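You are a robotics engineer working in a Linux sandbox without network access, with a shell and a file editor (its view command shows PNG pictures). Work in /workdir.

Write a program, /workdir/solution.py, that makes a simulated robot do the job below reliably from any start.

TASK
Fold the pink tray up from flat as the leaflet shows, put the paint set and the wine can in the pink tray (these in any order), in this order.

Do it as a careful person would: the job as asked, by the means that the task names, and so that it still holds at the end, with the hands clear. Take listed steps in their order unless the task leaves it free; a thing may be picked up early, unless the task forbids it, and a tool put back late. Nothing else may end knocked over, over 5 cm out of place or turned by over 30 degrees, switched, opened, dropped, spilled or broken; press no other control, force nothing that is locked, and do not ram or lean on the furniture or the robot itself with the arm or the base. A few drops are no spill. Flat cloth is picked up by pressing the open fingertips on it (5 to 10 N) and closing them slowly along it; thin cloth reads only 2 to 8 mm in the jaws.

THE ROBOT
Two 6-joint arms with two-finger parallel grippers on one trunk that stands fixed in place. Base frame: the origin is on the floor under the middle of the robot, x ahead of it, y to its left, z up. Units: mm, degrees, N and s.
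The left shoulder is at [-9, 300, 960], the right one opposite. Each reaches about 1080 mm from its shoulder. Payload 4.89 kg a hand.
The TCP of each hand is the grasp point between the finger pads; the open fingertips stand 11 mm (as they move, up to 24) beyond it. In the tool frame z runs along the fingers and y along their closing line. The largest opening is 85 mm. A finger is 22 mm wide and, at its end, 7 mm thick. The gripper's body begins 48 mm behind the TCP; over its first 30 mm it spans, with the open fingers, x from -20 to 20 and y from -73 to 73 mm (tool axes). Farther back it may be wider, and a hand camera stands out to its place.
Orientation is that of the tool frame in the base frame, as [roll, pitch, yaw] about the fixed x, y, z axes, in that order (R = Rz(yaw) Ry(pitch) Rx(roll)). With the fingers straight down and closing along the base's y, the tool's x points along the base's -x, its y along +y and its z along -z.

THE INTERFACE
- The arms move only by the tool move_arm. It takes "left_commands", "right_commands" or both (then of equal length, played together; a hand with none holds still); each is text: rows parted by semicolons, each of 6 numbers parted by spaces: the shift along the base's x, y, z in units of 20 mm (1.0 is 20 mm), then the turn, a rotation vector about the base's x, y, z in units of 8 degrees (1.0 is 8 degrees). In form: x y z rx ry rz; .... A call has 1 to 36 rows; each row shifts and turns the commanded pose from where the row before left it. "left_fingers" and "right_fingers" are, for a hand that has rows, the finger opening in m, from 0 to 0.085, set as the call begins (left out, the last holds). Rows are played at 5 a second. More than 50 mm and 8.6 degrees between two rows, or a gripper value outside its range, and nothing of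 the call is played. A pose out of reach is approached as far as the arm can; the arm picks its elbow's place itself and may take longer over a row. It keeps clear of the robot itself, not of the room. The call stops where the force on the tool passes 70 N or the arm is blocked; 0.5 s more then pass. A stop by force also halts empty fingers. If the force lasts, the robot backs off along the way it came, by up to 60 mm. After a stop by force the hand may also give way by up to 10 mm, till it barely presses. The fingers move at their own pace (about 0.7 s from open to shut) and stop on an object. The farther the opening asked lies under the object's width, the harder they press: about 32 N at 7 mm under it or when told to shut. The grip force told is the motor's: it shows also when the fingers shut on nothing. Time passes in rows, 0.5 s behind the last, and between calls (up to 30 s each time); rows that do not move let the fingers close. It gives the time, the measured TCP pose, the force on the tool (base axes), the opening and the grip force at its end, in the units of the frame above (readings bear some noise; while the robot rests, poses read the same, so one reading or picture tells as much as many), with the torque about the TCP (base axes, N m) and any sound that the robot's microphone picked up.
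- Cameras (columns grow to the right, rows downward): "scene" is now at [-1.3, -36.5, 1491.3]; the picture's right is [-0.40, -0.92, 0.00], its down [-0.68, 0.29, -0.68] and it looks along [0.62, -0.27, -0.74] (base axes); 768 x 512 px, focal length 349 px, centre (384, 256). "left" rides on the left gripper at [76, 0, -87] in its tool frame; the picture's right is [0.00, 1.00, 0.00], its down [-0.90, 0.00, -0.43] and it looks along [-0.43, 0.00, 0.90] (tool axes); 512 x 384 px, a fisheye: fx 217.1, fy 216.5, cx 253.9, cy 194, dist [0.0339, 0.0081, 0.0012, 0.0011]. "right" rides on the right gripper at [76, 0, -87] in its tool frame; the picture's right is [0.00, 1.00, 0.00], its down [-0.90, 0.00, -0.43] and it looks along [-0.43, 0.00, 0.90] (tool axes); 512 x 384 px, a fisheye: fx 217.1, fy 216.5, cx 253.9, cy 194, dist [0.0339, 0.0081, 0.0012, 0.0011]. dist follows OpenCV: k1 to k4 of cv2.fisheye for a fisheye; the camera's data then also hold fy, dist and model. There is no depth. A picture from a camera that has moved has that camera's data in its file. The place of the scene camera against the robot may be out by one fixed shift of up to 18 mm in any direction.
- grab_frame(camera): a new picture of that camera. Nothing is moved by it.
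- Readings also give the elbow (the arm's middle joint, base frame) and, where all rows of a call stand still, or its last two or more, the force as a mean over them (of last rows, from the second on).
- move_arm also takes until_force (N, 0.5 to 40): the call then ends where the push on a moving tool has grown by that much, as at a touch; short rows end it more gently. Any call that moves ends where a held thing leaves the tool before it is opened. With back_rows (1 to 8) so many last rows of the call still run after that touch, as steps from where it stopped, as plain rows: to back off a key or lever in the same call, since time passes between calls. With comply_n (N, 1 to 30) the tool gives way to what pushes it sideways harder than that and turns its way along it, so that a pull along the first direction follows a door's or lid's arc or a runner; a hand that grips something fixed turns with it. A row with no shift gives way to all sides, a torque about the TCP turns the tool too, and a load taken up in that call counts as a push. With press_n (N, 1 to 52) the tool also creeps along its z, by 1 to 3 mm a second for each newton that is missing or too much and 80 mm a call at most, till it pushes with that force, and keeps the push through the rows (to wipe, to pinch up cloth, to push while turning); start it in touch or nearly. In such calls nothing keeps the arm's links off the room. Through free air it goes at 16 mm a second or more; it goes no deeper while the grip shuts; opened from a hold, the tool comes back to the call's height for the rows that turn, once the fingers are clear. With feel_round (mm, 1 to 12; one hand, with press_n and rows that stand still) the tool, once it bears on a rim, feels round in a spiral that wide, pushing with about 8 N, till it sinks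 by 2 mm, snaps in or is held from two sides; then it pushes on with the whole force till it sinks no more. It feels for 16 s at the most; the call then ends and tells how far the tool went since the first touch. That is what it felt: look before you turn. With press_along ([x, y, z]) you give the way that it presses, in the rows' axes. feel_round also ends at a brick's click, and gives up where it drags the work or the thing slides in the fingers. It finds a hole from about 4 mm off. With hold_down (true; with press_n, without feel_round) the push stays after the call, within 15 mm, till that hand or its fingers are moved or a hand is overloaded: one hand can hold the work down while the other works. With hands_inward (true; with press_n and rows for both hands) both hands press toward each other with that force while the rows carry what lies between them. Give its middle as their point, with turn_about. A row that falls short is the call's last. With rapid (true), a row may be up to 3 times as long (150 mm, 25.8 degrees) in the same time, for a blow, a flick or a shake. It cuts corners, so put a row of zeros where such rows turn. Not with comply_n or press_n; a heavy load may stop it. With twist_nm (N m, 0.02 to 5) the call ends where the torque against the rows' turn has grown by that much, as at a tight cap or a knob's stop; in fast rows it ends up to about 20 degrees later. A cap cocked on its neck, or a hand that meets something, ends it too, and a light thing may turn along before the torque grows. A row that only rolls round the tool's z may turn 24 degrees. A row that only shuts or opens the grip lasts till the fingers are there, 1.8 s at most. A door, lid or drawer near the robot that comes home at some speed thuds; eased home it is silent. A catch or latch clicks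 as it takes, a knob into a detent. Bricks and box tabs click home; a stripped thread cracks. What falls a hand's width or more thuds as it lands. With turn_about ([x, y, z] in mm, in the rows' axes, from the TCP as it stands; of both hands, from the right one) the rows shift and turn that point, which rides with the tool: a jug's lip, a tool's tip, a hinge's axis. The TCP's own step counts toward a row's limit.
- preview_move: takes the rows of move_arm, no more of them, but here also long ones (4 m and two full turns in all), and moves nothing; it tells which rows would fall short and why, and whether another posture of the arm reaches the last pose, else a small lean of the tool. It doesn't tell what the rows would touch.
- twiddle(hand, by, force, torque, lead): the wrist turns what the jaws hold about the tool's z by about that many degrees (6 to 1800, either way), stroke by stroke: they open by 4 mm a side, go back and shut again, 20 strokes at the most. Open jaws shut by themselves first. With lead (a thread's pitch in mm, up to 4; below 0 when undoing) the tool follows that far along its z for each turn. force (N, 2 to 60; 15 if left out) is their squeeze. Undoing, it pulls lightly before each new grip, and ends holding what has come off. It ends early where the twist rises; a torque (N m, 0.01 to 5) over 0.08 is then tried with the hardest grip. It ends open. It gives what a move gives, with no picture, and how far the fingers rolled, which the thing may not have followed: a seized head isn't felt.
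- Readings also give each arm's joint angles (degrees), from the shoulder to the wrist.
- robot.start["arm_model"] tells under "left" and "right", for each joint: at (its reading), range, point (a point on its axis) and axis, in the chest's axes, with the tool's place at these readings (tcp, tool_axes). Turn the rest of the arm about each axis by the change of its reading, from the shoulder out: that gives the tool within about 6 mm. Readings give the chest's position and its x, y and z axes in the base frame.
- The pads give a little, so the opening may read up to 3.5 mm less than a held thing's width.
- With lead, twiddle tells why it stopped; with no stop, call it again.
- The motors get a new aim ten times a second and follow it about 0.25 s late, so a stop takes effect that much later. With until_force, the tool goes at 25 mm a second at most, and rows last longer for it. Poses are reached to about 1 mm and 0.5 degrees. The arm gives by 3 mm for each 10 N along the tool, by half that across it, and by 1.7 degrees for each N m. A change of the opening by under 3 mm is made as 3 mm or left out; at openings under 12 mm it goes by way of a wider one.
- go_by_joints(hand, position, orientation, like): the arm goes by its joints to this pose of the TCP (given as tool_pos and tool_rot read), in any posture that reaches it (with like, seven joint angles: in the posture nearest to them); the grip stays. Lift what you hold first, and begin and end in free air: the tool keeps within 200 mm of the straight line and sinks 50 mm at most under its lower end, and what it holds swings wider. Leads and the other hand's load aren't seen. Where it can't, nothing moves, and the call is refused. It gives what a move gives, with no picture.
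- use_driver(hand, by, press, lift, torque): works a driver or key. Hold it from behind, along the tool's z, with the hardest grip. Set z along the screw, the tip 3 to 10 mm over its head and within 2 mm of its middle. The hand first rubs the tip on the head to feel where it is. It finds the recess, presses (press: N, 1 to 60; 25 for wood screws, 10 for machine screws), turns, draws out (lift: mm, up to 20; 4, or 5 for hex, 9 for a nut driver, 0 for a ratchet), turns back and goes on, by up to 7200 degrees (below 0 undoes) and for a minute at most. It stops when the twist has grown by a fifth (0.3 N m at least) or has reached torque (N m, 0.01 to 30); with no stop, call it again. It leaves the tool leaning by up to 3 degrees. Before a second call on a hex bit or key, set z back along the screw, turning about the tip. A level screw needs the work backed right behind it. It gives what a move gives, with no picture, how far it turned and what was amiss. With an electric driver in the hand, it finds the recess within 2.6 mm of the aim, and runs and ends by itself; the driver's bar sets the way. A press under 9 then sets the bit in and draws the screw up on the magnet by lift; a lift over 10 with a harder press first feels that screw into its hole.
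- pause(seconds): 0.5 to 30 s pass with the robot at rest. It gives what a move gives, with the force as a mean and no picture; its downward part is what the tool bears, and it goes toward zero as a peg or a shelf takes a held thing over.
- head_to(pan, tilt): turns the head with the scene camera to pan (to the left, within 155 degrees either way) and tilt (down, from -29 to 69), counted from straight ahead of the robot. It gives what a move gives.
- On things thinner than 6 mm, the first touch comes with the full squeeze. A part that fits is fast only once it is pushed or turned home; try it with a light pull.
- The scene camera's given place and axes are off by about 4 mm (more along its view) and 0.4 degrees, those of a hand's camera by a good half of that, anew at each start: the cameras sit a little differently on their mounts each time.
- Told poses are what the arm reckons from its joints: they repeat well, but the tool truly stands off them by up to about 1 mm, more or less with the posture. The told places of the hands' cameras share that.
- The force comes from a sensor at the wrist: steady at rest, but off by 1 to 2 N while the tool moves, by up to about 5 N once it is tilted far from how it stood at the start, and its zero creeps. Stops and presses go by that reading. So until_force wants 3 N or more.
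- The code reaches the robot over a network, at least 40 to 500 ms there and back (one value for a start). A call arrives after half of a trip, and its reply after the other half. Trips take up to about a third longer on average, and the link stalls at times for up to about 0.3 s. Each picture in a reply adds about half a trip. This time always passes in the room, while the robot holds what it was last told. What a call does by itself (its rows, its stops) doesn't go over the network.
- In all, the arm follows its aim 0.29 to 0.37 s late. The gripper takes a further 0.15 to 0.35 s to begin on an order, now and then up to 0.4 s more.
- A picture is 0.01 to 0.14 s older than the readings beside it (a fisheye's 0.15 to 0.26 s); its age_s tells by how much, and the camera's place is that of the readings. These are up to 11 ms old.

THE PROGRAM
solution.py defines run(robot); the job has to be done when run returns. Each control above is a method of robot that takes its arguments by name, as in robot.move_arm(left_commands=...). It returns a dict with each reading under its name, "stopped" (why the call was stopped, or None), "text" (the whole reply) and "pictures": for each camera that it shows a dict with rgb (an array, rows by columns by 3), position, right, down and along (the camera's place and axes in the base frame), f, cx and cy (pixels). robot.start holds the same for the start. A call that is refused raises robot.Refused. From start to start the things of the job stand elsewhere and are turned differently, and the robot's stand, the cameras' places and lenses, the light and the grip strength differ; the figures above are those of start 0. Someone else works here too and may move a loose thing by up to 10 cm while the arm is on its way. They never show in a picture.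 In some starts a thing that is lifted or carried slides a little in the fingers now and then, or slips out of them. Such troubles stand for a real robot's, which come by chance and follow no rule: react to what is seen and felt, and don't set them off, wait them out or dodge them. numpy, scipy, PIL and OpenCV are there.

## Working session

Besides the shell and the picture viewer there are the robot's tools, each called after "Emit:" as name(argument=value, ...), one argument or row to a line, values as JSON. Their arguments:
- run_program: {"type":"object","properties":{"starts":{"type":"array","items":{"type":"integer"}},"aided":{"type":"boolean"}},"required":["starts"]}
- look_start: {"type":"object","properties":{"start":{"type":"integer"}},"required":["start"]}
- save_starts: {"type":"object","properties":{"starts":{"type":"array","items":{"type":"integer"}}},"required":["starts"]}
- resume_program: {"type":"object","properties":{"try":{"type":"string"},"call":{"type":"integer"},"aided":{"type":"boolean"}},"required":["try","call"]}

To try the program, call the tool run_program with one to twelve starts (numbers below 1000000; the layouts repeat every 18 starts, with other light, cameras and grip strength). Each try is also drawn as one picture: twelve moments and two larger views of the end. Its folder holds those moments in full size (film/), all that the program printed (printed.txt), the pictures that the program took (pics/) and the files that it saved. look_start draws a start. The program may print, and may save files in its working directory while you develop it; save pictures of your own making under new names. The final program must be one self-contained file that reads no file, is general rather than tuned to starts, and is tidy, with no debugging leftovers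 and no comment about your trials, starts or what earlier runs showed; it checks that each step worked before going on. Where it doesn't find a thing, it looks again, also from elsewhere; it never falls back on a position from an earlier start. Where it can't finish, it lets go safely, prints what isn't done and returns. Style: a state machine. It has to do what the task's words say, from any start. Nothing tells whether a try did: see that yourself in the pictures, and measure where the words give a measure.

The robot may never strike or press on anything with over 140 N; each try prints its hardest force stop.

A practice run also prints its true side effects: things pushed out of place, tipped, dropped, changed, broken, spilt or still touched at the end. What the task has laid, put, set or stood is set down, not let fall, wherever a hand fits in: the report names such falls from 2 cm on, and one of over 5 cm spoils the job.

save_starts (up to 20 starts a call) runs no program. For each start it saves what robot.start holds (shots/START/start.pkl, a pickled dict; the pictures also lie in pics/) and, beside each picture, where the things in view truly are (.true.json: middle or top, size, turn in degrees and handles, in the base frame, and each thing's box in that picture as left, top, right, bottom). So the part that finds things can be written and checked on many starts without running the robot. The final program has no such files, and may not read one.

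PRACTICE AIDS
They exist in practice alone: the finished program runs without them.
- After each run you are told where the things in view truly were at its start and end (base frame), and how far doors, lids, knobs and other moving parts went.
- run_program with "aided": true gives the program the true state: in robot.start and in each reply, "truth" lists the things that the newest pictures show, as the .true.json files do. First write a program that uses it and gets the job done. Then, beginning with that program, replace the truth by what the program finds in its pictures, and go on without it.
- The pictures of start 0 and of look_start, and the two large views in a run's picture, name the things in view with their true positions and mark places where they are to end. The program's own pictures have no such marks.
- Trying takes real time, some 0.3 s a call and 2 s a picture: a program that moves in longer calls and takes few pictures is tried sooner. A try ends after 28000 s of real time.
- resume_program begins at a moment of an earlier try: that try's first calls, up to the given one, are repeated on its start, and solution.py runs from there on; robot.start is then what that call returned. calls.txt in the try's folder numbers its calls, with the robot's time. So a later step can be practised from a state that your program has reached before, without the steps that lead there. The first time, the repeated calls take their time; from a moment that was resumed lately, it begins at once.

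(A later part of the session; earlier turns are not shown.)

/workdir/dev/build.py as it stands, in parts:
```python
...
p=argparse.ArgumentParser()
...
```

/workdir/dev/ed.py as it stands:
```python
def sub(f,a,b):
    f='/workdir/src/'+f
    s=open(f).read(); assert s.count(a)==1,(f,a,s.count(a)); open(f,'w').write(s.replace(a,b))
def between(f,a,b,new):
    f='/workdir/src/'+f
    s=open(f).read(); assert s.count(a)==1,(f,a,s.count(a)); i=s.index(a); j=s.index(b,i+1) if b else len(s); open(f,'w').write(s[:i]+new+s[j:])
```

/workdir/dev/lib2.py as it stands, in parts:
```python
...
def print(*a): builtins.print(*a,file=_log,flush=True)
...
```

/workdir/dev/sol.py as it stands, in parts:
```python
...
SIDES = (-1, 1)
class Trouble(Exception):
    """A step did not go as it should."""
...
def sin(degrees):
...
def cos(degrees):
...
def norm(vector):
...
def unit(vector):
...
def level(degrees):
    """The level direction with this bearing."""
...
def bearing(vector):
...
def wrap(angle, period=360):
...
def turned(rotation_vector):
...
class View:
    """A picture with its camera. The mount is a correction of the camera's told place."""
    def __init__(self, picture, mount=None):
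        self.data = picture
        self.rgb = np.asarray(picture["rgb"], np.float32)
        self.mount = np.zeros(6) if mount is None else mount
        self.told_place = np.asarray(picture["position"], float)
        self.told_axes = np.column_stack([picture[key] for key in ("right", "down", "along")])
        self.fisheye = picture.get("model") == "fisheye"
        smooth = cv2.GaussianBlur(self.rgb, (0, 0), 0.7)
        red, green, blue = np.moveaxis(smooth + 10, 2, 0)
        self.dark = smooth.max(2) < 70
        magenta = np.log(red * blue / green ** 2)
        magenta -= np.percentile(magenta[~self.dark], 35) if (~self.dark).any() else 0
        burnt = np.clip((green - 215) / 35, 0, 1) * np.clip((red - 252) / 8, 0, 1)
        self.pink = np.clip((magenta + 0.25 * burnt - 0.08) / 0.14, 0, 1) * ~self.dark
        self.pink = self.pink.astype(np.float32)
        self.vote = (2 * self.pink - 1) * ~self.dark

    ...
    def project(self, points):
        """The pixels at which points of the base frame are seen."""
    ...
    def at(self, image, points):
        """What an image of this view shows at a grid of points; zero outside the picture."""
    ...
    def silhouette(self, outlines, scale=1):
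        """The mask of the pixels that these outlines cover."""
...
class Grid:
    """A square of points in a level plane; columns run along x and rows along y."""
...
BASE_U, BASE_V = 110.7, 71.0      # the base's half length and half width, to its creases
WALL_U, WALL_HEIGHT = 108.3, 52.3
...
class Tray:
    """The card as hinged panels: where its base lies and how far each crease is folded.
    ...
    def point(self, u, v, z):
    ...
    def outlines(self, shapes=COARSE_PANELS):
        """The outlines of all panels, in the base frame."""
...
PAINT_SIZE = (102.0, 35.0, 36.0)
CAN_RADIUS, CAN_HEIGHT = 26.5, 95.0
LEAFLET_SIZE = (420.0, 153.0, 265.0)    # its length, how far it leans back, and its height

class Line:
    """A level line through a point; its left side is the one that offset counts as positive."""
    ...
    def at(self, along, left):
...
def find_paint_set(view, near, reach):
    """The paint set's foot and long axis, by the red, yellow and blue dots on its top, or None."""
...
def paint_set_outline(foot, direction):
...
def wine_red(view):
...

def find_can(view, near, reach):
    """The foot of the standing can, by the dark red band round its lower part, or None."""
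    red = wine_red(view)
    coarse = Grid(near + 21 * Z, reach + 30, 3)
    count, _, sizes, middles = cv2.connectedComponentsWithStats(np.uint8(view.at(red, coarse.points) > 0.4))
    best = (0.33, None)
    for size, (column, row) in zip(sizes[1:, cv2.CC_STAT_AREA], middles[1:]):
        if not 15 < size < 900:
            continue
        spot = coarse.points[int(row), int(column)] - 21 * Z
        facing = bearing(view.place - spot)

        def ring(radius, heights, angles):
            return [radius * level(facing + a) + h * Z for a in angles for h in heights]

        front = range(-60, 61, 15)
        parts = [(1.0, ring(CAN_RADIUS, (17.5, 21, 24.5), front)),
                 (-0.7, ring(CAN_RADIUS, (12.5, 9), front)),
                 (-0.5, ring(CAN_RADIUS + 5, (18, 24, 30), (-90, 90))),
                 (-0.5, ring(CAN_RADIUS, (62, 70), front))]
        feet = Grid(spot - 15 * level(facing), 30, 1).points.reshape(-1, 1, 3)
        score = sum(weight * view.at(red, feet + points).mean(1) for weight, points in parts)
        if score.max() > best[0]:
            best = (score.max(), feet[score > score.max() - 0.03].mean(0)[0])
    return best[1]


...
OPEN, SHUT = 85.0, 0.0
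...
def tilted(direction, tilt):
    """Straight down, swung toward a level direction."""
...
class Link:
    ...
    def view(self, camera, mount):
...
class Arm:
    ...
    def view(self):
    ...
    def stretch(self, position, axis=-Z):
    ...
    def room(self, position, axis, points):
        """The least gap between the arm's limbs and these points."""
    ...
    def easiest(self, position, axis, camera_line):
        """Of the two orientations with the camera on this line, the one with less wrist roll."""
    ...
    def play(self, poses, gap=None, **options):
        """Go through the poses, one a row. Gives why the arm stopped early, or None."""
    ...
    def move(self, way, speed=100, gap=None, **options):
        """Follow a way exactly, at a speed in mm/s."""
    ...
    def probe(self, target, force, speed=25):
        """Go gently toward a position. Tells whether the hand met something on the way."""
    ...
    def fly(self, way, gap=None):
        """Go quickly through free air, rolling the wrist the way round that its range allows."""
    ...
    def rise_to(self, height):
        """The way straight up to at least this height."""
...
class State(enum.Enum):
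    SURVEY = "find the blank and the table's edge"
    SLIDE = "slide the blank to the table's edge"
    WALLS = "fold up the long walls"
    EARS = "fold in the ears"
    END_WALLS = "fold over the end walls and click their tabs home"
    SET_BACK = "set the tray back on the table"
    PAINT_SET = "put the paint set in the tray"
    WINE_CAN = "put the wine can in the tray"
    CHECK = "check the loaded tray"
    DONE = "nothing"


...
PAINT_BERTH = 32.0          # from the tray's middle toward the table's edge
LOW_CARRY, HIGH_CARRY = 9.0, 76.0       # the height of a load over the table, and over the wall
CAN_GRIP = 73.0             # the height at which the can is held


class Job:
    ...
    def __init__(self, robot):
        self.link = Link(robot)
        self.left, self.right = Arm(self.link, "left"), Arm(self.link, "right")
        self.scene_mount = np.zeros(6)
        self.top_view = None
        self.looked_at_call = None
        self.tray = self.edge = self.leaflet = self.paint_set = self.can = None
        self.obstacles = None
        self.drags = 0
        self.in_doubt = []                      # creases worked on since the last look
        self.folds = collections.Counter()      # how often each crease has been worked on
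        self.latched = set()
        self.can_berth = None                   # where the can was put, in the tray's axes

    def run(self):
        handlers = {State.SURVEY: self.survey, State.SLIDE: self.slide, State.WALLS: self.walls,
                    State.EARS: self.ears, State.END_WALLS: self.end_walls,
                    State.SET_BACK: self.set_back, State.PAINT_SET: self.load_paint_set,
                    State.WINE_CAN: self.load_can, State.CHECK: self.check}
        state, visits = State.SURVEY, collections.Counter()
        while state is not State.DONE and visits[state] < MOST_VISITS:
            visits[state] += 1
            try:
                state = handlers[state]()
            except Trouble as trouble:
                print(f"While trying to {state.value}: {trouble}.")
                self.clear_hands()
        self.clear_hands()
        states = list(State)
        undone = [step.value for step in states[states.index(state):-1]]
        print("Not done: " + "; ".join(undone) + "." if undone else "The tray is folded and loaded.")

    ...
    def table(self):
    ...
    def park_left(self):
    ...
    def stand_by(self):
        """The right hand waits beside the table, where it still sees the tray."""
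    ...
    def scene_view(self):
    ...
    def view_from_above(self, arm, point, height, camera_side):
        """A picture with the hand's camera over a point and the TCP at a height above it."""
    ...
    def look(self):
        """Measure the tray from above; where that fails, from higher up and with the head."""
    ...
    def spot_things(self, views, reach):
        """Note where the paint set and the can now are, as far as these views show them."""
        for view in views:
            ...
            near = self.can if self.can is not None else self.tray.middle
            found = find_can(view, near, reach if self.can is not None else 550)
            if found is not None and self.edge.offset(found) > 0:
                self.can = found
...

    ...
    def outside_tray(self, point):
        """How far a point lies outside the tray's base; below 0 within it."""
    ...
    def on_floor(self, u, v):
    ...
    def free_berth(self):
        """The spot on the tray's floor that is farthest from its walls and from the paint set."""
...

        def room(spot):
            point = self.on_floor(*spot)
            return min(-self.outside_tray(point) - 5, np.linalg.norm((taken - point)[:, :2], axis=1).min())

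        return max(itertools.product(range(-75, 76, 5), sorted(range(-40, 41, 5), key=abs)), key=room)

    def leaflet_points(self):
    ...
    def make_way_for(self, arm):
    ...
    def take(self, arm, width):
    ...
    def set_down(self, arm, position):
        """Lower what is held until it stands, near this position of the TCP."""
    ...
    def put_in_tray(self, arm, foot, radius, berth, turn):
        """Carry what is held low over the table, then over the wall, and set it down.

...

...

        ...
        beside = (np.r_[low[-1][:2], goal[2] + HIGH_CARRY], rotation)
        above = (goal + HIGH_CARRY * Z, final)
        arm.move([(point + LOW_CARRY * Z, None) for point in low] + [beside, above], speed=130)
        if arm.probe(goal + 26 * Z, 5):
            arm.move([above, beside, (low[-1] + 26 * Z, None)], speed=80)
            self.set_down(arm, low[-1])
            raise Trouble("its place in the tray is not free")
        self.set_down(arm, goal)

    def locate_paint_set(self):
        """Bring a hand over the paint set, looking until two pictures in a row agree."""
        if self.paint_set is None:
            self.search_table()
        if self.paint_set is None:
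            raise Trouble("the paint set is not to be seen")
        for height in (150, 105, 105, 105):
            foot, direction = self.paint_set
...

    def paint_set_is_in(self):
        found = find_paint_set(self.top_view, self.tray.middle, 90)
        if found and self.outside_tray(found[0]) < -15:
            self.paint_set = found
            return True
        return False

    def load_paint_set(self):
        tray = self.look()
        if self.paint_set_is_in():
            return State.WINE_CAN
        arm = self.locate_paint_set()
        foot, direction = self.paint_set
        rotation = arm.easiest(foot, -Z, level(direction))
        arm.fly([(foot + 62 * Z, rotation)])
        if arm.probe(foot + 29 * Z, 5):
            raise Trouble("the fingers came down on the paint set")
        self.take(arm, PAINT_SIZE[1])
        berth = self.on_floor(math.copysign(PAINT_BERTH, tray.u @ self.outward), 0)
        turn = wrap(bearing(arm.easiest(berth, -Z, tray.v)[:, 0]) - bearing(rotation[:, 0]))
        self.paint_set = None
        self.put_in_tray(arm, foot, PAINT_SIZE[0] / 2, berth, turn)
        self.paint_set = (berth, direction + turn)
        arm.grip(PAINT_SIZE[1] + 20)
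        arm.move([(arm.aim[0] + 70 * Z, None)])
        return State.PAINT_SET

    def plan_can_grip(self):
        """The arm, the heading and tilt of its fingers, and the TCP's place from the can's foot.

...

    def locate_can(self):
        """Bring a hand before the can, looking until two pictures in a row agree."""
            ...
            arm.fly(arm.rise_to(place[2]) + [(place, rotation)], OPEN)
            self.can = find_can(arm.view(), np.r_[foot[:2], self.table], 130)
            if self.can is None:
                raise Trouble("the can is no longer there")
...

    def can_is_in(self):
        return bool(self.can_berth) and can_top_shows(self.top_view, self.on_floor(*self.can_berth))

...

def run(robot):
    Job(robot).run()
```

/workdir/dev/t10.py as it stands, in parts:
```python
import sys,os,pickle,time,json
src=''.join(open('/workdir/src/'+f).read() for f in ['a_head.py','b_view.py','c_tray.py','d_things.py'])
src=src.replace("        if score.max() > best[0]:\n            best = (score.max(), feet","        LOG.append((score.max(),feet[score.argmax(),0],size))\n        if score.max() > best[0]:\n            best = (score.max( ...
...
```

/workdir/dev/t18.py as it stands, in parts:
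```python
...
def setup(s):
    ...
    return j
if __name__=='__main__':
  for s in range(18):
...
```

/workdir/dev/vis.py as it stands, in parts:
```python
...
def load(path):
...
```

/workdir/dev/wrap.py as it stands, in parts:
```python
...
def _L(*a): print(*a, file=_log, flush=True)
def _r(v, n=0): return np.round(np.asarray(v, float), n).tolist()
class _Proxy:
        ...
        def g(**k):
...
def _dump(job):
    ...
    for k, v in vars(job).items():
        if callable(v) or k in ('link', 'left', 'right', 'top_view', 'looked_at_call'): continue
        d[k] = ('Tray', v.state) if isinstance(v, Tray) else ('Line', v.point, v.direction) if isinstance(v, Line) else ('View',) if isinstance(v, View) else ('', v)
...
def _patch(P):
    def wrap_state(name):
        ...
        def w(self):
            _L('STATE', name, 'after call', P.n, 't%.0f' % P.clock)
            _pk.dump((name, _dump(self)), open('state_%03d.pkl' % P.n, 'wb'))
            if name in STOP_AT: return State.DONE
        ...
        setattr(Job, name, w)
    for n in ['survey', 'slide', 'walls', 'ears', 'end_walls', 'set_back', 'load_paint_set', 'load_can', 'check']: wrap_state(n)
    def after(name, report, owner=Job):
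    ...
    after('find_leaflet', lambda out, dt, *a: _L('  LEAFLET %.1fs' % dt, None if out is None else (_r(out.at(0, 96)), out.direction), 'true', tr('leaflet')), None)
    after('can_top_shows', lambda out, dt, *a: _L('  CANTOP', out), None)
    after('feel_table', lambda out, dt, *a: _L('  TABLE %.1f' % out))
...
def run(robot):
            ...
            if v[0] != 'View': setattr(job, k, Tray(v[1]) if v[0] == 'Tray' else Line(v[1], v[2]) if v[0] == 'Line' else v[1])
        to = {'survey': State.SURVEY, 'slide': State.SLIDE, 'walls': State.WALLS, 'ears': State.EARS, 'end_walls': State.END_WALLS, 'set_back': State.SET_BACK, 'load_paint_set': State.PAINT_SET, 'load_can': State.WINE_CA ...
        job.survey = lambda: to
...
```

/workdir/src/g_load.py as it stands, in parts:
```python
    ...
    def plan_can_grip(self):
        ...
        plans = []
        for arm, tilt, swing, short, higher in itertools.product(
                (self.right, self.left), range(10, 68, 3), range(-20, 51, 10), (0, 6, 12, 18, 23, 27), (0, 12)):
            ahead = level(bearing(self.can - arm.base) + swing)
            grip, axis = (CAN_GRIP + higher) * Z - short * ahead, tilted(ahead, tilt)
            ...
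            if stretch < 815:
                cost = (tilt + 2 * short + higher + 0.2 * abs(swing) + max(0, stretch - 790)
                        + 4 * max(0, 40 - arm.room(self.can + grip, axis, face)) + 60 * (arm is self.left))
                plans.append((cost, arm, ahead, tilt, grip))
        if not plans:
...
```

```bash
cd /workdir; for d in runs/03[2345]_start*; do s=${d##*start}; l=$((s%18)); case $l in 3|7|8|11) echo "$d L$l: $(sed -n '/STATE load_can/,$p' $d/log.txt | grep -E 'CANGRIP|  CAN ' | head -4 | sed -E 's/ +CANGRIP [0-9.]+s/G/; s/ +CAN [0-9.]+s//; s/, 740.0//; s/, 787.0\], [-0-9.]+\)/]/; s/\.0//g' | tr '\n' ' ')";; esac; done; cd dev; cat > t20.py <<'EOF'
from t18 import *
for s in (11,3,7,8):
  j=setup(s); c=j.can.copy()
  for d in (-4,0,4,8):
    j.can=c+d*level(bearing(c-j.right.base)); g=j.plan_can_grip(); ax=tilted(g[1],g[2]); p=j.can+g[3]
    print(s,d,g[0].name,round(wrap(bearing(g[1])-bearing(j.can-g[0].base))),g[2],round(norm(g[3][:2])),g[3][2],'room',round(g[0].room(p,ax,j.leaflet_points())),'st',round(g[0].stretch(p,ax)))
EOF
python t20.py
```

```text
runs/032_start61 L7: G left 22 43 0 73  [1034, 112] true ([1033, 113] G left 22 43 0 73  [1036, 114] true ([1033, 113] 
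runs/032_start62 L8: G left 13 34 27 85  [1037, 127] true ([1033, 124] G left 13 37 27 85  [1038, 126] true ([1033, 124] 
runs/032_start65 L11: G right 26 55 27 73  [1053, 65, 741] true ([1050, 64] G right 26 58 27 85  [1055, 67, 741] true ([1050, 64] 
runs/033_start75 L3: G left 3 37 0 73  [1030, 121] true ([1030, 123] G left 3 37 0 73  [1031, 122] true ([1030, 123] 
runs/033_start80 L8: G left 13 37 27 85  [1033, 124, 741] true ([1033, 124] G left 13 37 27 85  [1035, 124, 741] true ([1033, 124] 
runs/033_start83 L11: G right 26 58 27 73  [1052, 64] true ([1050, 64] G right 26 58 27 73  [1053, 66] true ([1050, 64] 
runs/035_start101 L11: G left 10 43 27 85  [1055, 65] true ([1050, 64] G left 10 40 27 85  [1055, 65] true ([1050, 64] 
runs/035_start98 L8: G left 13 37 27 85  [1031, 123] true ([1033, 124] G left 13 37 27 85  [1033, 124] true ([1033, 124] 
11 -4 right 0 55 23 73.0 room 174 st 814
11 0 right 0 55 27 73.0 room 174 st 814
11 4 right 0 61 27 85.0 room 169 st 815
11 8 left 30 40 27 85.0 room -28 st 814
3 -4 left 20 34 0 73.0 room 50 st 792
3 0 left 20 37 0 73.0 room 44 st 788
3 4 left 20 37 0 73.0 room 42 st 791
3 8 left 20 37 0 73.0 room 41 st 794
7 -4 left 40 43 0 73.0 room 46 st 807
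7 0 left 40 43 0 73.0 room 44 st 810
7 4 left 40 46 0 73.0 room 40 st 810
7 8 left 40 43 6 73.0 room 41 st 811
8 -4 left 30 34 27 85.0 room 4 st 782
8 0 left 30 37 27 85.0 room 2 st 778
8 4 left 30 37 27 85.0 room -1 st 781
8 8 left 30 37 27 85.0 room -4 st 784
```

```bash
cd /workdir; cat > /tmp/e.py <<'EOF'
from ed import *
sub('g_load.py', '''        for arm, tilt, swing, short, higher in itertools.product(
                (self.right, self.left), range(10, 68, 3), range(-20, 51, 10), (0, 6, 12, 18, 23, 27), (0, 12)):
''', '''        for arm, tilt, swing, short, higher in itertools.product(
                (self.right, self.left), range(10, 68, 3), range(-20, 51, 10), (0, 6, 12, 18, 23, 27, 32), (0, 12)):
''')
sub('g_load.py', '''                cost = (tilt + 2 * short + higher + 0.2 * abs(swing) + max(0, stretch - 790)
                        + 4 * max(0, 40 - arm.room(self.can + grip, axis, face)) + 60 * (arm is self.left))
''', '''                cost = (tilt + 2 * short + 200 * (short > 27) + higher + 0.2 * abs(swing)
                        + max(0, stretch - 790) + 60 * (arm is self.left)
                        + 4 * max(0, 40 - arm.room(self.can + grip, axis, face)))
''')
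EOF
cd dev; PYTHONPATH=.:$PYTHONPATH python /tmp/e.py; cd ..; python dev/build.py; cd dev; python t20.py | grep -E '^(11|8)'; cd ..; grep -E '^STATE (load|check|set_back)' runs/035_start96/log.txt runs/035_start104/log.txt; ls runs/035_start104/pics | tail -12; python - <<'EOF'
from PIL import Image
import glob
fs=sorted(glob.glob('/workdir/runs/035_start104/pics/*right.png'))[-8:]
print(fs)
im=Image.new('RGB',(512*3,384*2))
for i,f in enumerate([fs[0],fs[1],fs[2],fs[4],fs[6],fs[7]]): im.paste(Image.open(f),(512*(i%3),384*(i//3)))
im.save('/tmp/m.png')
EOF
```

```text
11 -4 right 0 55 23 73.0 room 174 st 814
11 0 right 0 55 27 73.0 room 174 st 814
11 4 right 0 61 27 85.0 room 169 st 815
11 8 right 0 58 32 85.0 room 174 st 814
8 -4 left 30 34 27 85.0 room 4 st 782
8 0 left 30 37 27 85.0 room 2 st 778
8 4 left 30 37 27 85.0 room -1 st 781
8 8 left 30 37 27 85.0 room -4 st 784
runs/035_start96/log.txt:STATE set_back after call 207 t507
runs/035_start96/log.txt:STATE set_back after call 212 t519
runs/035_start96/log.txt:STATE load_paint_set after call 214 t522
runs/035_start96/log.txt:STATE load_paint_set after call 225 t544
runs/035_start96/log.txt:STATE load_paint_set after call 242 t576
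runs/035_start96/log.txt:STATE load_can after call 244 t579
runs/035_start96/log.txt:STATE load_can after call 255 t608
runs/035_start96/log.txt:STATE check after call 257 t611
runs/035_start104/log.txt:STATE set_back after call 201 t524
runs/035_start104/log.txt:STATE set_back after call 206 t537
runs/035_start104/log.txt:STATE load_paint_set after call 208 t540
runs/035_start104/log.txt:STATE load_paint_set after call 220 t570
runs/035_start104/log.txt:STATE load_can after call 222 t572
runs/035_start104/log.txt:STATE load_can after call 235 t607
runs/035_start104/log.txt:STATE check after call 237 t609
251_right.json
251_right.png
262_right.json
262_right.png
264_right.json
264_right.png
267_right.json
267_right.png
269_right.json
269_right.png
279_right.json
279_right.png
['/workdir/runs/035_start104/pics/247_right.png', '/workdir/runs/035_start104/pics/249_right.png', '/workdir/runs/035_start104/pics/251_right.png', '/workdir/runs/035_start104/pics/262_right.png', '/workdir/runs/035_start104/pics/264_right.png', '/workdir/runs/035_start104/pics/267_right.png', '/workdir/runs/035_start104/pics/269_right.png', '/workdir/runs/035_start104/pics/279_right.png']
```

View /tmp/m.png

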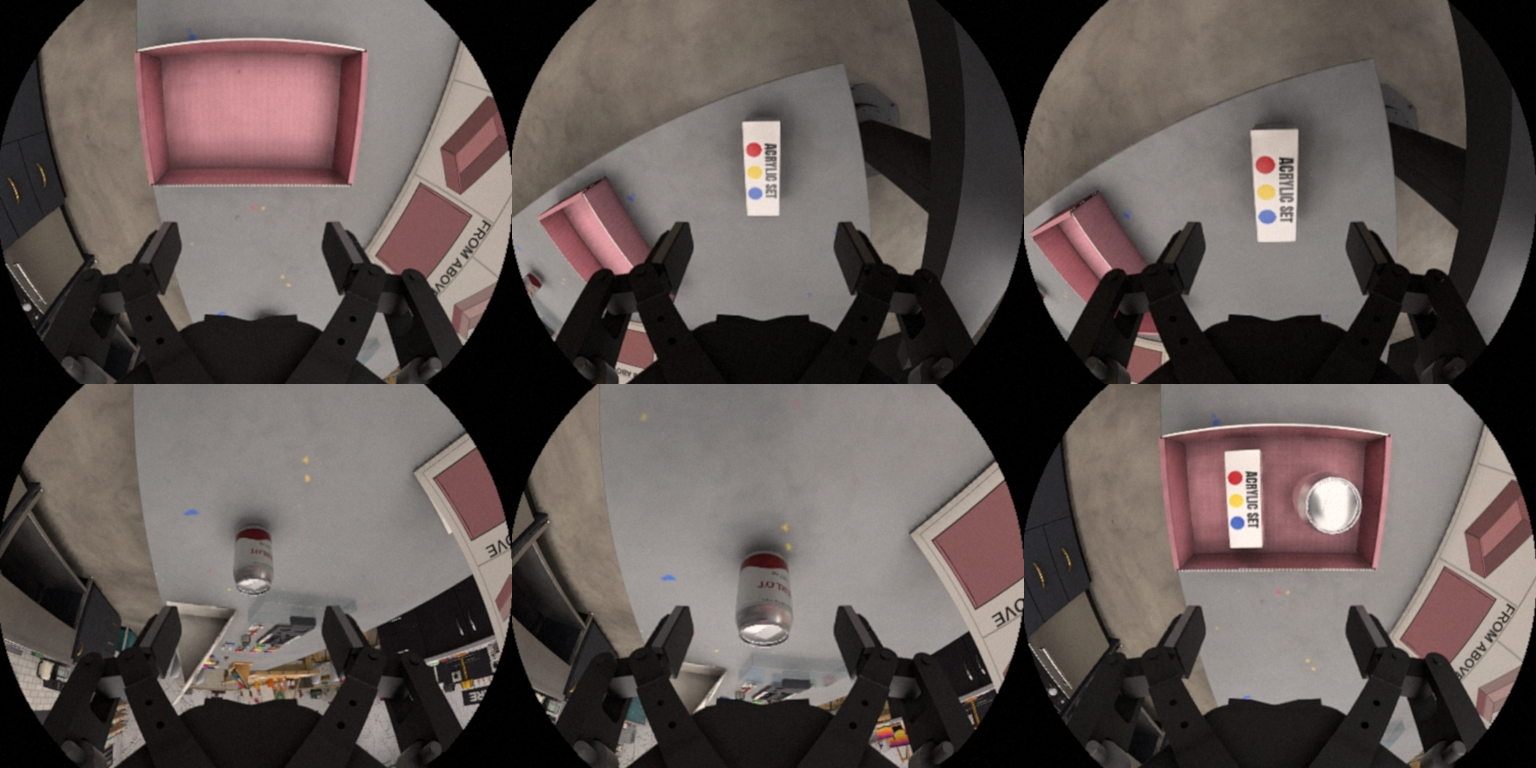

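```bash
cd /workdir; cat > dev/h3.tmpl <<'EOF'
def HOOK(job, P):
    arm = job.right; play = arm.play; drops = list(DROPS)
    def patched(poses, gap=None, **o):
        if arm.carrying and drops and len(poses) > 6 and poses[-1][0][2] > job.table + 95 and not o:
            thing = 'can' if arm.gap > 44 else 'paint'
            if drops[0][0] == thing:
                _, off = drops.pop(0)
                k = next((i for i, p in enumerate(poses) if p[0][2] > poses[-1][0][2] - 1 and job.outside_tray(p[0]) < off), len(poses) - 1)
                a, b = poses[k - 1], poses[k]
                fa, fb = job.outside_tray(a[0]), job.outside_tray(b[0])
                sh = np.clip((fa - off) / (fa - fb + 1e-9), 0, 1)
                here = (a[0] + sh * (b[0] - a[0]), b[1])
                play(poses[:k] + [here])
                arm.carrying = False
                play([here] * 6, OPEN)
                _L('DROPPED', thing, off)
                raise Trouble('dropped on purpose')
        return play(poses, gap, **o)
    arm.play = patched
    job.run()
EOF
cat > dev/drop.sh <<'EOF'
#!/bin/bash
# usage: drop.sh try call "DROPS" troubles
cd /workdir; (echo "DROPS=$3"; cat dev/h3.tmpl) > dev/h3.py; python dev/build.py --resume $1 $2 --hook dev/h3.py --troubles ${4:-3}
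EOF
chmod +x dev/drop.sh; dev/drop.sh 035_start104 208 "[('paint',0),('can',0)]" 3
```

```text
(no output)
```

Emit:
resume_program(
  try="035_start104",
  call=208,
  aided=true,
)

```text
start 104: the program ran to its end; ended at 621 s after 38 calls; force stops 0; side effects: none; picture: runs/036_start104/film.png
truly, at the start (base frame, mm): pink tray middle [664.0, -141.0, 741.0], turned -5.0 degrees; paint set middle [390.0, -216.0, 758.0], turned 73.0 degrees; pink tray inside top [664.0, -137.0, 742.0], turned -5.0 degrees; wine can middle [1076.0, -131.0, 787.0], turned -112.0 degrees; pink tray front wall middle [655.0, -238.0, 741.0], turned to -0.0 degrees (shut 90.0, open 0.0); pink tray right front ear middle [795.0, -249.0, 741.0], turned to -0.0 degrees (shut 90.0, open 0.0); leaflet middle [722.0, 179.0, 873.0], turned -17.0 degrees; pink tray left back ear middle [533.0, -33.0, 741.0], turned to -0.0 degrees (shut 90.0, open 0.0); pink tray left front ear middle [516.0, -223.0, 741.0], turned to -0.0 degrees (shut 90.0, open 0.0); pink tray back wall middle [673.0, -44.0, 741.0], turned to -0.0 degrees (shut 90.0, open 0.0); pink tray left outer wall middle [527.0, -129.0, 741.0], turned to 0.0 degrees (shut 90.0, open 0.0); pink tray left wall top middle [499.0, -126.0, 741.0], turned to -0.0 degrees (shut 90.0, open 0.0); pink tray left inner wall middle [471.0, -123.0, 741.0], turned to -0.0 degrees (shut 90.0, open 0.0); pink tray right outer wall middle [800.0, -154.0, 741.0], turned to 0.0 degrees (shut 90.0, open 0.0); pink tray right wall top middle [828.0, -156.0, 741.0], turned to -0.0 degrees (shut 90.0, open 0.0); pink tray right inner wall middle [856.0, -159.0, 741.0], turned to -0.0 degrees (shut 90.0, open 0.0)
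truly, at the end (base frame, mm): pink tray middle [672.0, -161.0, 741.0], turned 89.0 degrees; paint set middle [620.0, -195.0, 797.0], turned 29.0 degrees; pink tray inside top [668.0, -161.0, 742.0], turned 89.0 degrees; wine can middle [856.0, -180.0, 767.0], turned -155.0 degrees; pink tray left wall top middle [670.0, -270.0, 793.0], turned to 88.6 degrees (shut 90.0, open 0.0); pink tray left outer wall middle [670.0, -272.0, 767.0], turned to 89.5 degrees (shut 90.0, open 0.0); pink tray left inner wall middle [670.0, -267.0, 768.0], turned to 90.6 degrees (shut 90.0, open 0.0); pink tray left front ear middle [710.0, -270.0, 766.0], turned to 89.6 degrees (shut 90.0, open 0.0); pink tray left back ear middle [631.0, -269.0, 766.0], turned to 89.6 degrees (shut 90.0, open 0.0); pink tray front wall middle [743.0, -162.0, 767.0], turned to 89.3 degrees (shut 90.0, open 0.0); pink tray back wall middle [601.0, -160.0, 767.0], turned to 89.8 degrees (shut 90.0, open 0.0); pink tray right wall top middle [673.0, -52.0, 793.0], turned to 88.9 degrees (shut 90.0, open 0.0); pink tray right inner wall middle [673.0, -55.0, 768.0], turned to 90.3 degrees (shut 90.0, open 0.0); pink tray right outer wall middle [673.0, -50.0, 767.0], turned to 89.5 degrees (shut 90.0, open 0.0); pink tray right front ear middle [713.0, -53.0, 766.0], turned to 89.6 degrees (shut 90.0, open 0.0); pink tray right back ear middle [634.0, -52.0, 766.0], turned to 89.6 degrees (shut 90.0, open 0.0)
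truly, parts that move: pink tray front wall turns from 90 (shut) to 0 (open) degrees: -0 at the start, -0 to 151.6 on the way, 89.3 at the end; pink tray right front ear turns from 90 (shut) to 0 (open) degrees: -0 at the start, -34.3 to 148.4 on the way, 89.6 at the end; pink tray left back ear turns from 90 (shut) to 0 (open) degrees: -0 at the start, -27.7 to 152.1 on the way, 89.6 at the end; pink tray left front ear turns from 90 (shut) to 0 (open) degrees: -0 at the start, -34.3 to 144.1 on the way, 89.6 at the end; pink tray back wall turns from 90 (shut) to 0 (open) degrees: -0 at the start, -0.1 to 150.1 on the way, 89.8 at the end; pink tray left outer wall turns from 90 (shut) to 0 (open) degrees: 0 at the start, -2 to 90.5 on the way, 89.5 at the end; pink tray left wall top turns from 90 (shut) to 0 (open) degrees: -0 at the start, -0 to 104.2 on the way, 88.6 at the end; pink tray left inner wall turns from 90 (shut) to 0 (open) degrees: -0 at the start, -0 to 106 on the way, 90.6 at the end
While trying to put the paint set in the tray: dropped on purpose.
While trying to put the wine can in the tray: dropped on purpose.
While trying to put the wine can in the tray: the can is not to be seen.
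```

```bash
cd /workdir; grep -E 'DROPPED|moved|TROUBLE|PAINT|CAN |READ|STATE' runs/036_start104/log.txt | cut -c1-150 | tail -32; python - <<'EOF'
from PIL import Image
import glob
d='/workdir/runs/036_start104/pics/'
fs=sorted(glob.glob(d+'*right.png'))[-3:]; sc=sorted(glob.glob(d+'*scene.png'))[-1]
print(fs,sc)
im=Image.new('RGB',(512*3,384))
im.paste(Image.open(fs[1]),(0,0)); im.paste(Image.open(fs[2]),(512,0)); im.paste(Image.open(sc).crop((260,110,516,302)).resize((512,384),Image.LANCZOS),(1024,0))
im.save('/tmp/m.png')
EOF
```

```text
  PAINT 0.8s ([389.0, -216.0, 741.0], 72) true ([390.0, -216.0, 758.0], 73.0)
  PAINT 0.7s ([388.0, -216.0, 741.0], 72) true ([390.0, -216.0, 758.0], 73.0)
      TRUTH moved paint set [390.0, -216.0, 758.0] -> [388.0, -215.0, 758.0] yaw 72.0 tilt 0
      TRUTH moved paint set [388.0, -215.0, 758.0] -> [602.0, -198.0, 835.0] yaw 24.0 tilt 0
      TRUTH moved paint set [602.0, -198.0, 835.0] -> [620.0, -195.0, 797.0] yaw 29.0 tilt 57
DROPPED paint 0
TROUBLE dropped on purpose
STATE load_paint_set after call 222 t570
  READ 0.2s [671.6, -159.9, 740.6, 449.3] [92, 92, 90, 90, 90, 90, 90, 90, 90, 90, 90, 90]
  PAINT 0.4s ([627.0, -203.0, 741.0], 42) true ([620.0, -195.0, 797.0], 29.0)
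STATE load_can after call 224 t573
  CAN 0.1s [1077.0, -130.0, 741.0] true ([1076.0, -131.0, 787.0], -112.0)
      TRUTH moved wine can [1076.0, -131.0, 787.0] -> [991.0, -114.0, 787.0] yaw -108.0 tilt 0
  CAN 0.1s [993.0, -113.0, 741.0] true ([991.0, -114.0, 787.0], -108.0)
  CAN 0.1s [992.0, -113.0, 741.0] true ([991.0, -114.0, 787.0], -108.0)
      TRUTH moved wine can [992.0, -114.0, 787.0] -> [856.0, -180.0, 767.0] yaw -155.0 tilt 90
DROPPED can 0
TROUBLE dropped on purpose
STATE load_can after call 235 t602
  READ 0.2s [671.9, -159.9, 740.6, 449.3] [93, 92, 90, 90, 90, 90, 90, 90, 90, 90, 90, 90]
  PAINT 2.5s None true ([620.0, -195.0, 797.0], 29.0)
  PAINT 2.7s None true ([620.0, -195.0, 797.0], 29.0)
  CAN 0.2s None true ([856.0, -180.0, 767.0], -155.0)
  CAN 0.4s None true ([856.0, -180.0, 767.0], -155.0)
TROUBLE the can is not to be seen
STATE load_can after call 241 t614
  READ 0.2s [671.9, -160.1, 740.6, 449.3] [93, 92, 90, 90, 90, 90, 90, 90, 90, 90, 90, 90]
  PAINT 2.8s None true ([620.0, -195.0, 797.0], 29.0)
  PAINT 2.5s None true ([620.0, -195.0, 797.0], 29.0)
  CAN 0.2s None true ([856.0, -180.0, 767.0], -155.0)
  CAN 0.4s None true ([856.0, -180.0, 767.0], -155.0)
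TROUBLE the can is not to be seen
['/workdir/runs/036_start104/pics/284_right.png', '/workdir/runs/036_start104/pics/287_right.png', '/workdir/runs/036_start104/pics/290_right.png'] /workdir/runs/036_start104/pics/289_scene.png
```

View /tmp/m.png

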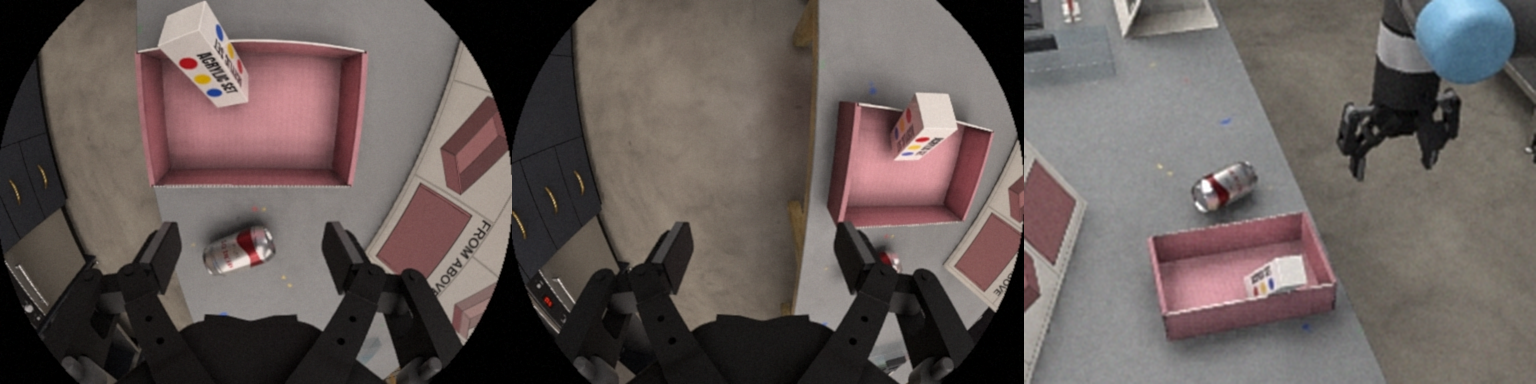

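```bash
cd /workdir/dev; cat /workdir/runs/035_start104/pics/279_right.json | tr -d ' \n' | cut -c1-500; echo; cat > t21.py <<'EOF'
from sol import *
import glob,json,pickle
from PIL import Image
def pic(f,mount=None):
    d=json.load(open(f.replace('.png','.json'))); d['rgb']=np.array(Image.open(f).convert('RGB')); return View(d,mount)
def last_state(run,name):
    for f in sorted(glob.glob(run+'/state_*.pkl'))[::-1]:
        n,d=pickle.load(open(f,'rb'))
        if n==name: return d
def box(foot,direction,grow):
    line=Line(foot,direction)
    return np.array([line.at(a*(PAINT_SIZE[0]/2+grow),b*(PAINT_SIZE[1]/2+grow))+z*Z for a in SIDES for b in SIDES for z in (0,PAINT_SIZE[2])])
def pale_area(view,tray,paint):
    red,green,_=np.moveaxis(cv2.GaussianBlur(view.rgb,(0,0),1)+10,2,0)
    pts=np.array([[tray.point(u,v,WALL_HEIGHT) for u in range(-100,101,2)] for v in range(-64,65,2)])
    hull=cv2.convexHull(np.int32(view.project(box(*paint,6))))
    mask=np.ones(view.dark.shape,np.uint8); cv2.fillPoly(mask,[hull],0)
    free=view.at(mask,pts)>0.99
    t=view.at(np.log(red/green),pts)
    p=view.at(view.pink,pts)
    out=[]
    for m in (p<0.5, t<np.percentile(t[free],60)-0.12, t<np.percentile(t[free],60)*0.55):
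        m=cv2.morphologyEx(np.uint8(m&free),cv2.MORPH_OPEN,np.ones((7,7),np.uint8))
        out.append(int(m.sum()*4))
    return out
if __name__=='__main__':
  res=[]
  for run in sorted(glob.glob('/workdir/runs/03[0-5]_*')):
    d=last_state(run,'check')
    if not d: continue
    tray=Tray(d['tray'][1]); paint=d['paint_set'][1]
    fs=sorted(glob.glob(run+'/pics/*right.png'))
    v=pic(fs[-1],d['_mount']); a=pale_area(v,tray,paint)
    same=[f for f in fs[-14:-1] if norm(np.array(json.load(open(f.replace('.png','.json')))['position'])-v.told_place)<8]
    b=[pale_area(pic(f,d['_mount']),tray,paint) for f in same[-1:]]
    res.append((a,b[0],run[-11:]))
  A=np.array([r[0] for r in res]); B=np.array([r[1] for r in res]); print(len(res))
  print('with can: min',np.sort(A,0)[:4].T.tolist()); print('without: max',np.sort(B,0)[-4:].T.tolist())
EOF
python t21.py
```

```text
{"position":[651.8,-158.8,997.0],"right":[0.0098,1.0,-0.0007],"down":[0.901,-0.0086,0.4337],"along":[0.4337,-0.0048,-0.901],"f":217.1,"cx":253.9,"cy":194.0,"fy":216.5,"dist":[0.0339,0.0081,0.0012,0.0011],"model":"fisheye","age_s":0.181}
Traceback (most recent call last):
  File "/workdir/dev/t21.py", line 29, in <module>
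    d=last_state(run,'check')
  File "/workdir/dev/t21.py", line 8, in last_state
    n,d=pickle.load(open(f,'rb'))
        ~~~~~~~~~~~^^^^^^^^^^^^^^
EOFError: Ran out of input
```

```bash
cd /workdir/dev; sed -i "s/        n,d=pickle.load(open(f,'rb'))/        try: n,d=pickle.load(open(f,'rb'))\n        except EOFError: continue/" t21.py; python t21.py
```

```text
33
with can: min [[196, 224, 276, 308], [2836, 2840, 2856, 2872], [2644, 2716, 2716, 2720]]
without: max [[0, 64, 80, 80], [0, 0, 0, 788], [0, 0, 0, 0]]
```

```bash
cd /workdir; cp -r src /tmp/src_035; cp dev/sol.py dev/sol_old.py; cat > /tmp/e.py <<'EOF'
from ed import *
between('d_things.py', 'def find_can(view, near, reach):', None, '''def find_band(view, near, reach, tray, axes):
    """The middle of the dark red band round the can's lower part and the can's axis, or None.

    The axis is one of the given ones, which are all upright or all level.
    """
    red = wine_red(view) * (1 - cv2.dilate(view.silhouette(tray.outlines()), np.ones((7, 7))))
    height, step = (BAND_HEIGHT, 1) if axes[0][2] else (CAN_RADIUS, 2)
    coarse = Grid(near + height * Z, reach + 30, 3)
    _, _, sizes, middles = cv2.connectedComponentsWithStats(np.uint8(view.at(red, coarse.points) > 0.4))
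    spots = [coarse.points[int(row), int(column)]
             for size, (column, row) in zip(sizes[1:, cv2.CC_STAT_AREA], middles[1:]) if 15 < size < 900]
    best = (0.33, None)
    for spot, axis in itertools.product(spots, axes):
        across = unit(np.cross(axis, view.place - spot))
        facing = np.cross(across, axis)

        def ring(radius, heights, angles):
            return [radius * (cos(a) * facing + sin(a) * across) + (h - BAND_HEIGHT) * axis
                    for a in angles for h in heights]

        front = range(-60, 61, 15)
        parts = [(1.0, ring(CAN_RADIUS, (17.5, 21, 24.5), front)),
                 (-0.7, ring(CAN_RADIUS, (12.5, 9), front)),
                 (-0.5, ring(CAN_RADIUS + 5, (18, 24, 30), (-90, 90))),
                 (-0.5, ring(CAN_RADIUS, (62, 70), front))]
        places = Grid(spot - 15 * (X + Y) * facing, 30, step).points.reshape(-1, 1, 3)
        score = sum(weight * view.at(red, places + points).mean(1) for weight, points in parts)
        if score.max() > best[0]:
            best = (score.max(), (places[score > score.max() - 0.03].mean(0)[0], axis))
    return best[1]


def find_can(view, near, reach, tray):
    """The foot of the standing can, or None."""
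    found = find_band(view, near, reach, tray, [Z])
    return found and found[0] - BAND_HEIGHT * Z


def find_fallen_can(view, near, reach, tray):
    """The spot under the middle of the can, if it lies on its side, and the bearing of its axis."""
    found = find_band(view, near, reach, tray, [level(angle) for angle in range(0, 360, 10)])
    if found is None:
        return None
    band, axis = found
    return band + (CAN_HEIGHT / 2 - BAND_HEIGHT) * axis - CAN_RADIUS * Z, bearing(axis)


def pale_area(view, tray, paint_set):
    """How much of the tray's opening shows something that is neither pink nor the paint set."""
    red, green, _ = np.moveaxis(cv2.GaussianBlur(view.rgb, (0, 0), 1) + 10, 2, 0)
    opening = np.array([[tray.point(u, v, WALL_HEIGHT) for u in range(-100, 101, 2)] for v in range(-64, 65, 2)])
    outline = paint_set_outline(*paint_set)
    hidden = cv2.dilate(view.silhouette([outline, outline + PAINT_SIZE[2] * Z]), np.ones((13, 13)))
    free, redness = view.at(hidden, opening) == 0, view.at(np.log(red / green), opening)
    pale = free & (redness < 0.55 * np.percentile(redness[free], 60))
    return 4 * int(cv2.morphologyEx(np.uint8(pale), cv2.MORPH_OPEN, np.ones((7, 7))).sum())
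''')
sub('d_things.py', '''CAN_RADIUS, CAN_HEIGHT = 26.5, 95.0
''', '''CAN_RADIUS, CAN_HEIGHT, BAND_HEIGHT = 26.5, 95.0, 21.0
''')
sub('f_job.py', '''            found = find_can(view, near, reach if self.can is not None else 550)
''', '''            found = find_can(view, near, reach if self.can is not None else 550, self.tray)
''')
sub('f_job.py', '''    CHECK = "check the loaded tray"
''', '')
sub('f_job.py', '''                    State.WINE_CAN: self.load_can, State.CHECK: self.check}
''', '''                    State.WINE_CAN: self.load_can}
''')
sub('f_job.py', '''        self.can_berth = None                   # where the can was put, in the tray's axes
''', '''        self.crossing = None                    # where a load that never arrived was to cross the wall
        self.can_may_lie = False
''')
sub('g_load.py', '''        above = (goal + HIGH_CARRY * Z, final)
        arm.move([(point + LOW_CARRY * Z, None) for point in low] + [beside, above], speed=130)
''', '''        above = (goal + HIGH_CARRY * Z, final)
        over = low[-1] + shares * (goal - low[-1])
        wall = np.argmin([abs(self.outside_tray(point)) for point in over])
        self.crossing = (arm, over[wall], turned(turn * shares[wall] * Z) @ rotation, low[-1])
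        arm.move([(point + LOW_CARRY * Z, None) for point in low] + [beside, above], speed=130)
        self.crossing = None
''')
sub('g_load.py', '''    def locate_paint_set(self):
''', '''    def lay_in_tray(self, arm, foot, direction, size, berth):
        """Take a long thing from above by its sides and lay it across the tray."""
        length, width, height = size
        away = level(bearing(foot - arm.base))
        tilt = next((t for t in range(0, 20, 4) if arm.stretch(foot + 60 * Z, tilted(away, t)) < 805), 20)
        rotation = arm.easiest(foot, tilted(away, tilt), level(direction))
        arm.fly([(foot + (height + 26 + tilt) * Z, rotation)])
        if arm.probe(foot + (29 + tilt / 4) * Z, 5):
            raise Trouble("the fingers came down on something")
        self.take(arm, width)
        turn = wrap(bearing(arm.easiest(berth, -Z, self.tray.v)[:, 0]) - bearing(rotation[:, 0]))
        self.put_in_tray(arm, foot, length / 2, berth, turn)
        arm.grip(width + 20)
        arm.move([(arm.aim[0] + 70 * Z, None)])

    def take_off_wall(self, arm, wall, rotation, beside):
        """Take the paint set where it leans on the wall, and put it back on the table."""
        self.make_way_for(arm)
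        arm.fly(arm.rise_to(self.table + 150) + [(wall + 105 * Z, rotation)], OPEN)
        arm.probe(wall + 50 * Z, 5)
        self.take(arm, PAINT_SIZE[1])
        arm.move([(wall + 115 * Z, None), (beside + 115 * Z, None)], speed=80)
        self.set_down(arm, beside)
        arm.grip(OPEN)
        arm.move([(beside + 115 * Z, None)])

    def locate_paint_set(self):
''')
between('g_load.py', '    def paint_set_is_in(self):', '    def plan_can_grip(self):', '''    def paint_set_is_in(self):
        found = find_paint_set(self.top_view, self.tray.middle, 90)
        if found and max(self.outside_tray(point) for point in paint_set_outline(*found)) < 4:
            self.paint_set = found
            return True
        return False

    def load_paint_set(self):
        tray = self.look()
        crossing, self.crossing = self.crossing, None
        if self.paint_set_is_in():
            return State.WINE_CAN
        if self.paint_set is None:
            self.search_table()
        if crossing and (self.paint_set is None or self.outside_tray(self.paint_set[0]) < 55):
            self.paint_set = None
            self.take_off_wall(*crossing)
            return State.PAINT_SET
        arm = self.locate_paint_set()
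        (foot, direction), self.paint_set = self.paint_set, None
        berth = self.on_floor(math.copysign(PAINT_BERTH, tray.u @ self.outward), 0)
        self.lay_in_tray(arm, foot, direction, PAINT_SIZE, berth)
        return State.PAINT_SET

''')
sub('g_load.py', '''        if self.paint_set is None:
            self.search_table()
        if self.paint_set is None:
            raise Trouble("the paint set is not to be seen")
''', '''        if self.paint_set is None:
            raise Trouble("the paint set is not to be seen")
''')
sub('g_load.py', '''            self.can = find_can(arm.view(), np.r_[foot[:2], self.table], 130)
''', '''            self.can = find_can(arm.view(), np.r_[foot[:2], self.table], 130, self.tray)
''')
between('g_load.py', '    def can_is_in(self):', 'def run(robot):', '''    def locate_fallen_can(self):
        """Where the can lies on its side, or None. From straight above, a standing one shows no band."""
        spot = self.tray.middle + 150 * self.edge.along
        for height, reach in ((220, 330), (130, 80)):
            view = self.view_from_above(self.right, spot, height, level(bearing(self.right.base - spot)))
            found = find_fallen_can(view, spot, reach, self.tray)
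            if found is None:
                return None
            spot = found[0]
        return found

    def load_can(self):
        """Put the can in the tray; if it is too far off for a full grip, draw it nearer first."""
        self.look()
        self.crossing = None
        if not self.paint_set_is_in():
            return State.PAINT_SET
        if pale_area(self.top_view, self.tray, self.paint_set) > CAN_AREA:
            return State.DONE
        berth = self.free_berth()
        if self.can_may_lie and (fallen := self.locate_fallen_can()):
            self.lay_in_tray(self.right, *fallen, (CAN_HEIGHT, 2 * CAN_RADIUS, 2 * CAN_RADIUS), berth)
            return State.WINE_CAN

        arm, ahead, tilt, grip = self.locate_can()
        foot, self.can, self.can_may_lie = self.can, None, True
        position = foot + grip
        arm.move([(position - 45 * ahead + 15 * Z, None), (position, None)], speed=50)
        self.take(arm, 2 * CAN_RADIUS)
        if arm is self.right and tilt <= 43 and norm(grip[:2]) < 7:
            self.put_in_tray(arm, foot, CAN_RADIUS, berth, wrap(bearing(berth - arm.base) - bearing(ahead)))
        else:
            draw = 85 * level(bearing(self.right.base - foot))
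            arm.move([(position + draw / 12 + 3 * Z, None), (position + draw + 3 * Z, None)], speed=40)
            self.set_down(arm, position + draw)
            self.can, self.can_may_lie = foot + draw, False
        arm.grip(OPEN)
        back = arm.aim[0] - 55 * arm.aim[1][:, 2]
        arm.move([(back, None), (back + 50 * Z, None)])
        return State.WINE_CAN

    def search_table(self):
        """Look the table over anew; while a thing is missing, from other places as well."""
        self.park_left()
        self.stand_by()
        self.spot_things([self.scene_view(), self.right.view()], 650)
        for shift in (220, -220):
            if self.paint_set is None or self.can is None:
                spot = self.tray.middle + shift * self.edge.along + 60 * self.outward
                self.spot_things([self.view_from_above(self.right, spot, 220, self.outward)], 650)


''')
sub('g_load.py', '''        def room(spot):
            point = self.on_floor(*spot)
            return min(-self.outside_tray(point) - 5, np.linalg.norm((taken - point)[:, :2], axis=1).min())

        return max(itertools.product(range(-75, 76, 5), sorted(range(-40, 41, 5), key=abs)), key=room)
''', '''        def room(point):
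            return min(-self.outside_tray(point) - 5, np.linalg.norm((taken - point)[:, :2], axis=1).min())

        return max((self.on_floor(u, v) for u in range(-75, 76, 5) for v in sorted(range(-40, 41, 5), key=abs)),
                   key=room)
''')
sub('f_job.py', '''CAN_GRIP = 73.0             # the height at which the can is held
''', '''CAN_GRIP = 73.0             # the height at which the can is held
CAN_AREA = 1200.0           # at least, of the tray's opening that the can takes up
''')
sub('d_things.py', '''    return found and found[0] - BAND_HEIGHT * Z
''', '''    return None if found is None else found[0] - BAND_HEIGHT * Z
''')
EOF
cd dev; PYTHONPATH=.:$PYTHONPATH python /tmp/e.py
python - <<'EOF'
s=open('wrap.py').read()
s=s.replace("'load_can', 'check']","'load_can']").replace(", 'check': State.CHECK","")
s=s.replace("after('can_top_shows', lambda out, dt, *a: _L('  CANTOP', out), None)","after('pale_area', lambda out, dt, *a: _L('  PALE', out), None)\n    after('find_fallen_can', lambda out, dt, *a: _L('  FALLEN %.1fs' % dt, None if out is None else (_r(out[0]), round(out[1])), 'true', tr('wine can')), None)")
s=s.replace("'top_view', 'looked_at_call')","'top_view', 'looked_at_call', 'crossing')")
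s=s.replace("_pk.dump((name, _dump(self)), open('state_%03d.pkl' % P.n, 'wb'))","with open('state_%03d.pkl' % P.n, 'wb') as fh: _pk.dump((name, _dump(self)), fh)")
open('wrap.py','w').write(s)
EOF
cd ..; python dev/build.py; cd dev; cat > t22.py <<'EOF'
from t21 import *
import sol_old, time
A=[];B=[];dif=[];fal=[];inn=[]
for run in sorted(glob.glob('/workdir/runs/03[0-5]_*')):
    d=last_state(run,'check')
    if not d: continue
    tray=Tray(d['tray'][1]); paint=d['paint_set'][1]
    fs=sorted(glob.glob(run+'/pics/*right.png'))
    v=pic(fs[-1],d['_mount'])
    import sol
    A.append(sol.pale_area(v,tray,paint)); inn.append(max(max(abs((p-tray.middle)@tray.u)-BASE_U,abs((p-tray.middle)@tray.v)-BASE_V) for p in paint_set_outline(*paint)))
    same=[f for f in fs[-14:-1] if norm(np.array(json.load(open(f.replace('.png','.json')))['position'])-v.told_place)<8]
    B.append(sol.pale_area(pic(same[-1],d['_mount']),tray,paint))
    d0=last_state(run,'set_back'); can=d0['can'][1]
    for f in fs[-3:-1]:
        w=pic(f,d['_mount']); a=sol_old.find_can(w,can,130); b=find_can(w,can,130,tray)
        dif.append(-1 if a is None and b is None else 99 if a is None or b is None else round(norm(a-b),1))
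    d1=last_state(run,'slide'); sc=pic(sorted(glob.glob(run+'/pics/*scene.png'))[2],d1['scene_mount'][1])
    for f in sorted(glob.glob(run+'/state_*.pkl'))[1:2]: t0=Tray(pickle.load(open(f,'rb'))[1]['tray'][1])
    a=sol_old.find_can(sc,t0.middle,550); b=find_can(sc,t0.middle,550,t0)
    dif.append(-2 if a is None and b is None else 199 if a is None or b is None else round(norm(a-b),1))
print(sorted(A)[:4],sorted(B)[-4:],np.round(sorted(inn)[-3:])); print(sorted(dif)[:6],sorted(dif)[-8:],len(dif))
run='/workdir/runs/036_start104'; d=last_state(run,'load_can'); tray=Tray(d['tray'][1])
for f in ('287_right','290_right','289_scene'):
    t=time.time(); print(f,find_fallen_can(pic(f'{run}/pics/{f}.png',d['_mount'] if 'right' in f else d['scene_mount'][1]),tray.middle+150*X,330,tray),round(time.time()-t,1))
EOF
python t22.py
```

```text
[2644, 2716, 2716, 2720] [0, 0, 0, 0] [-17. -17. -17.]
[-2, -1, -1, -1, -1, -1] [0.0, 0.0, 0.0, 0.0, 0.0, 0.0, 0.0, 0.0] 99
287_right (array([ 851.44064352, -183.72975656,  740.6       ]), -69.99999999999999) 0.8
290_right (array([ 816.43786615, -134.23482113,  740.6       ]), 140.0) 0.9
289_scene (array([ 852.04170764, -184.14701688,  740.6       ]), -69.99999999999999) 0.7
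```

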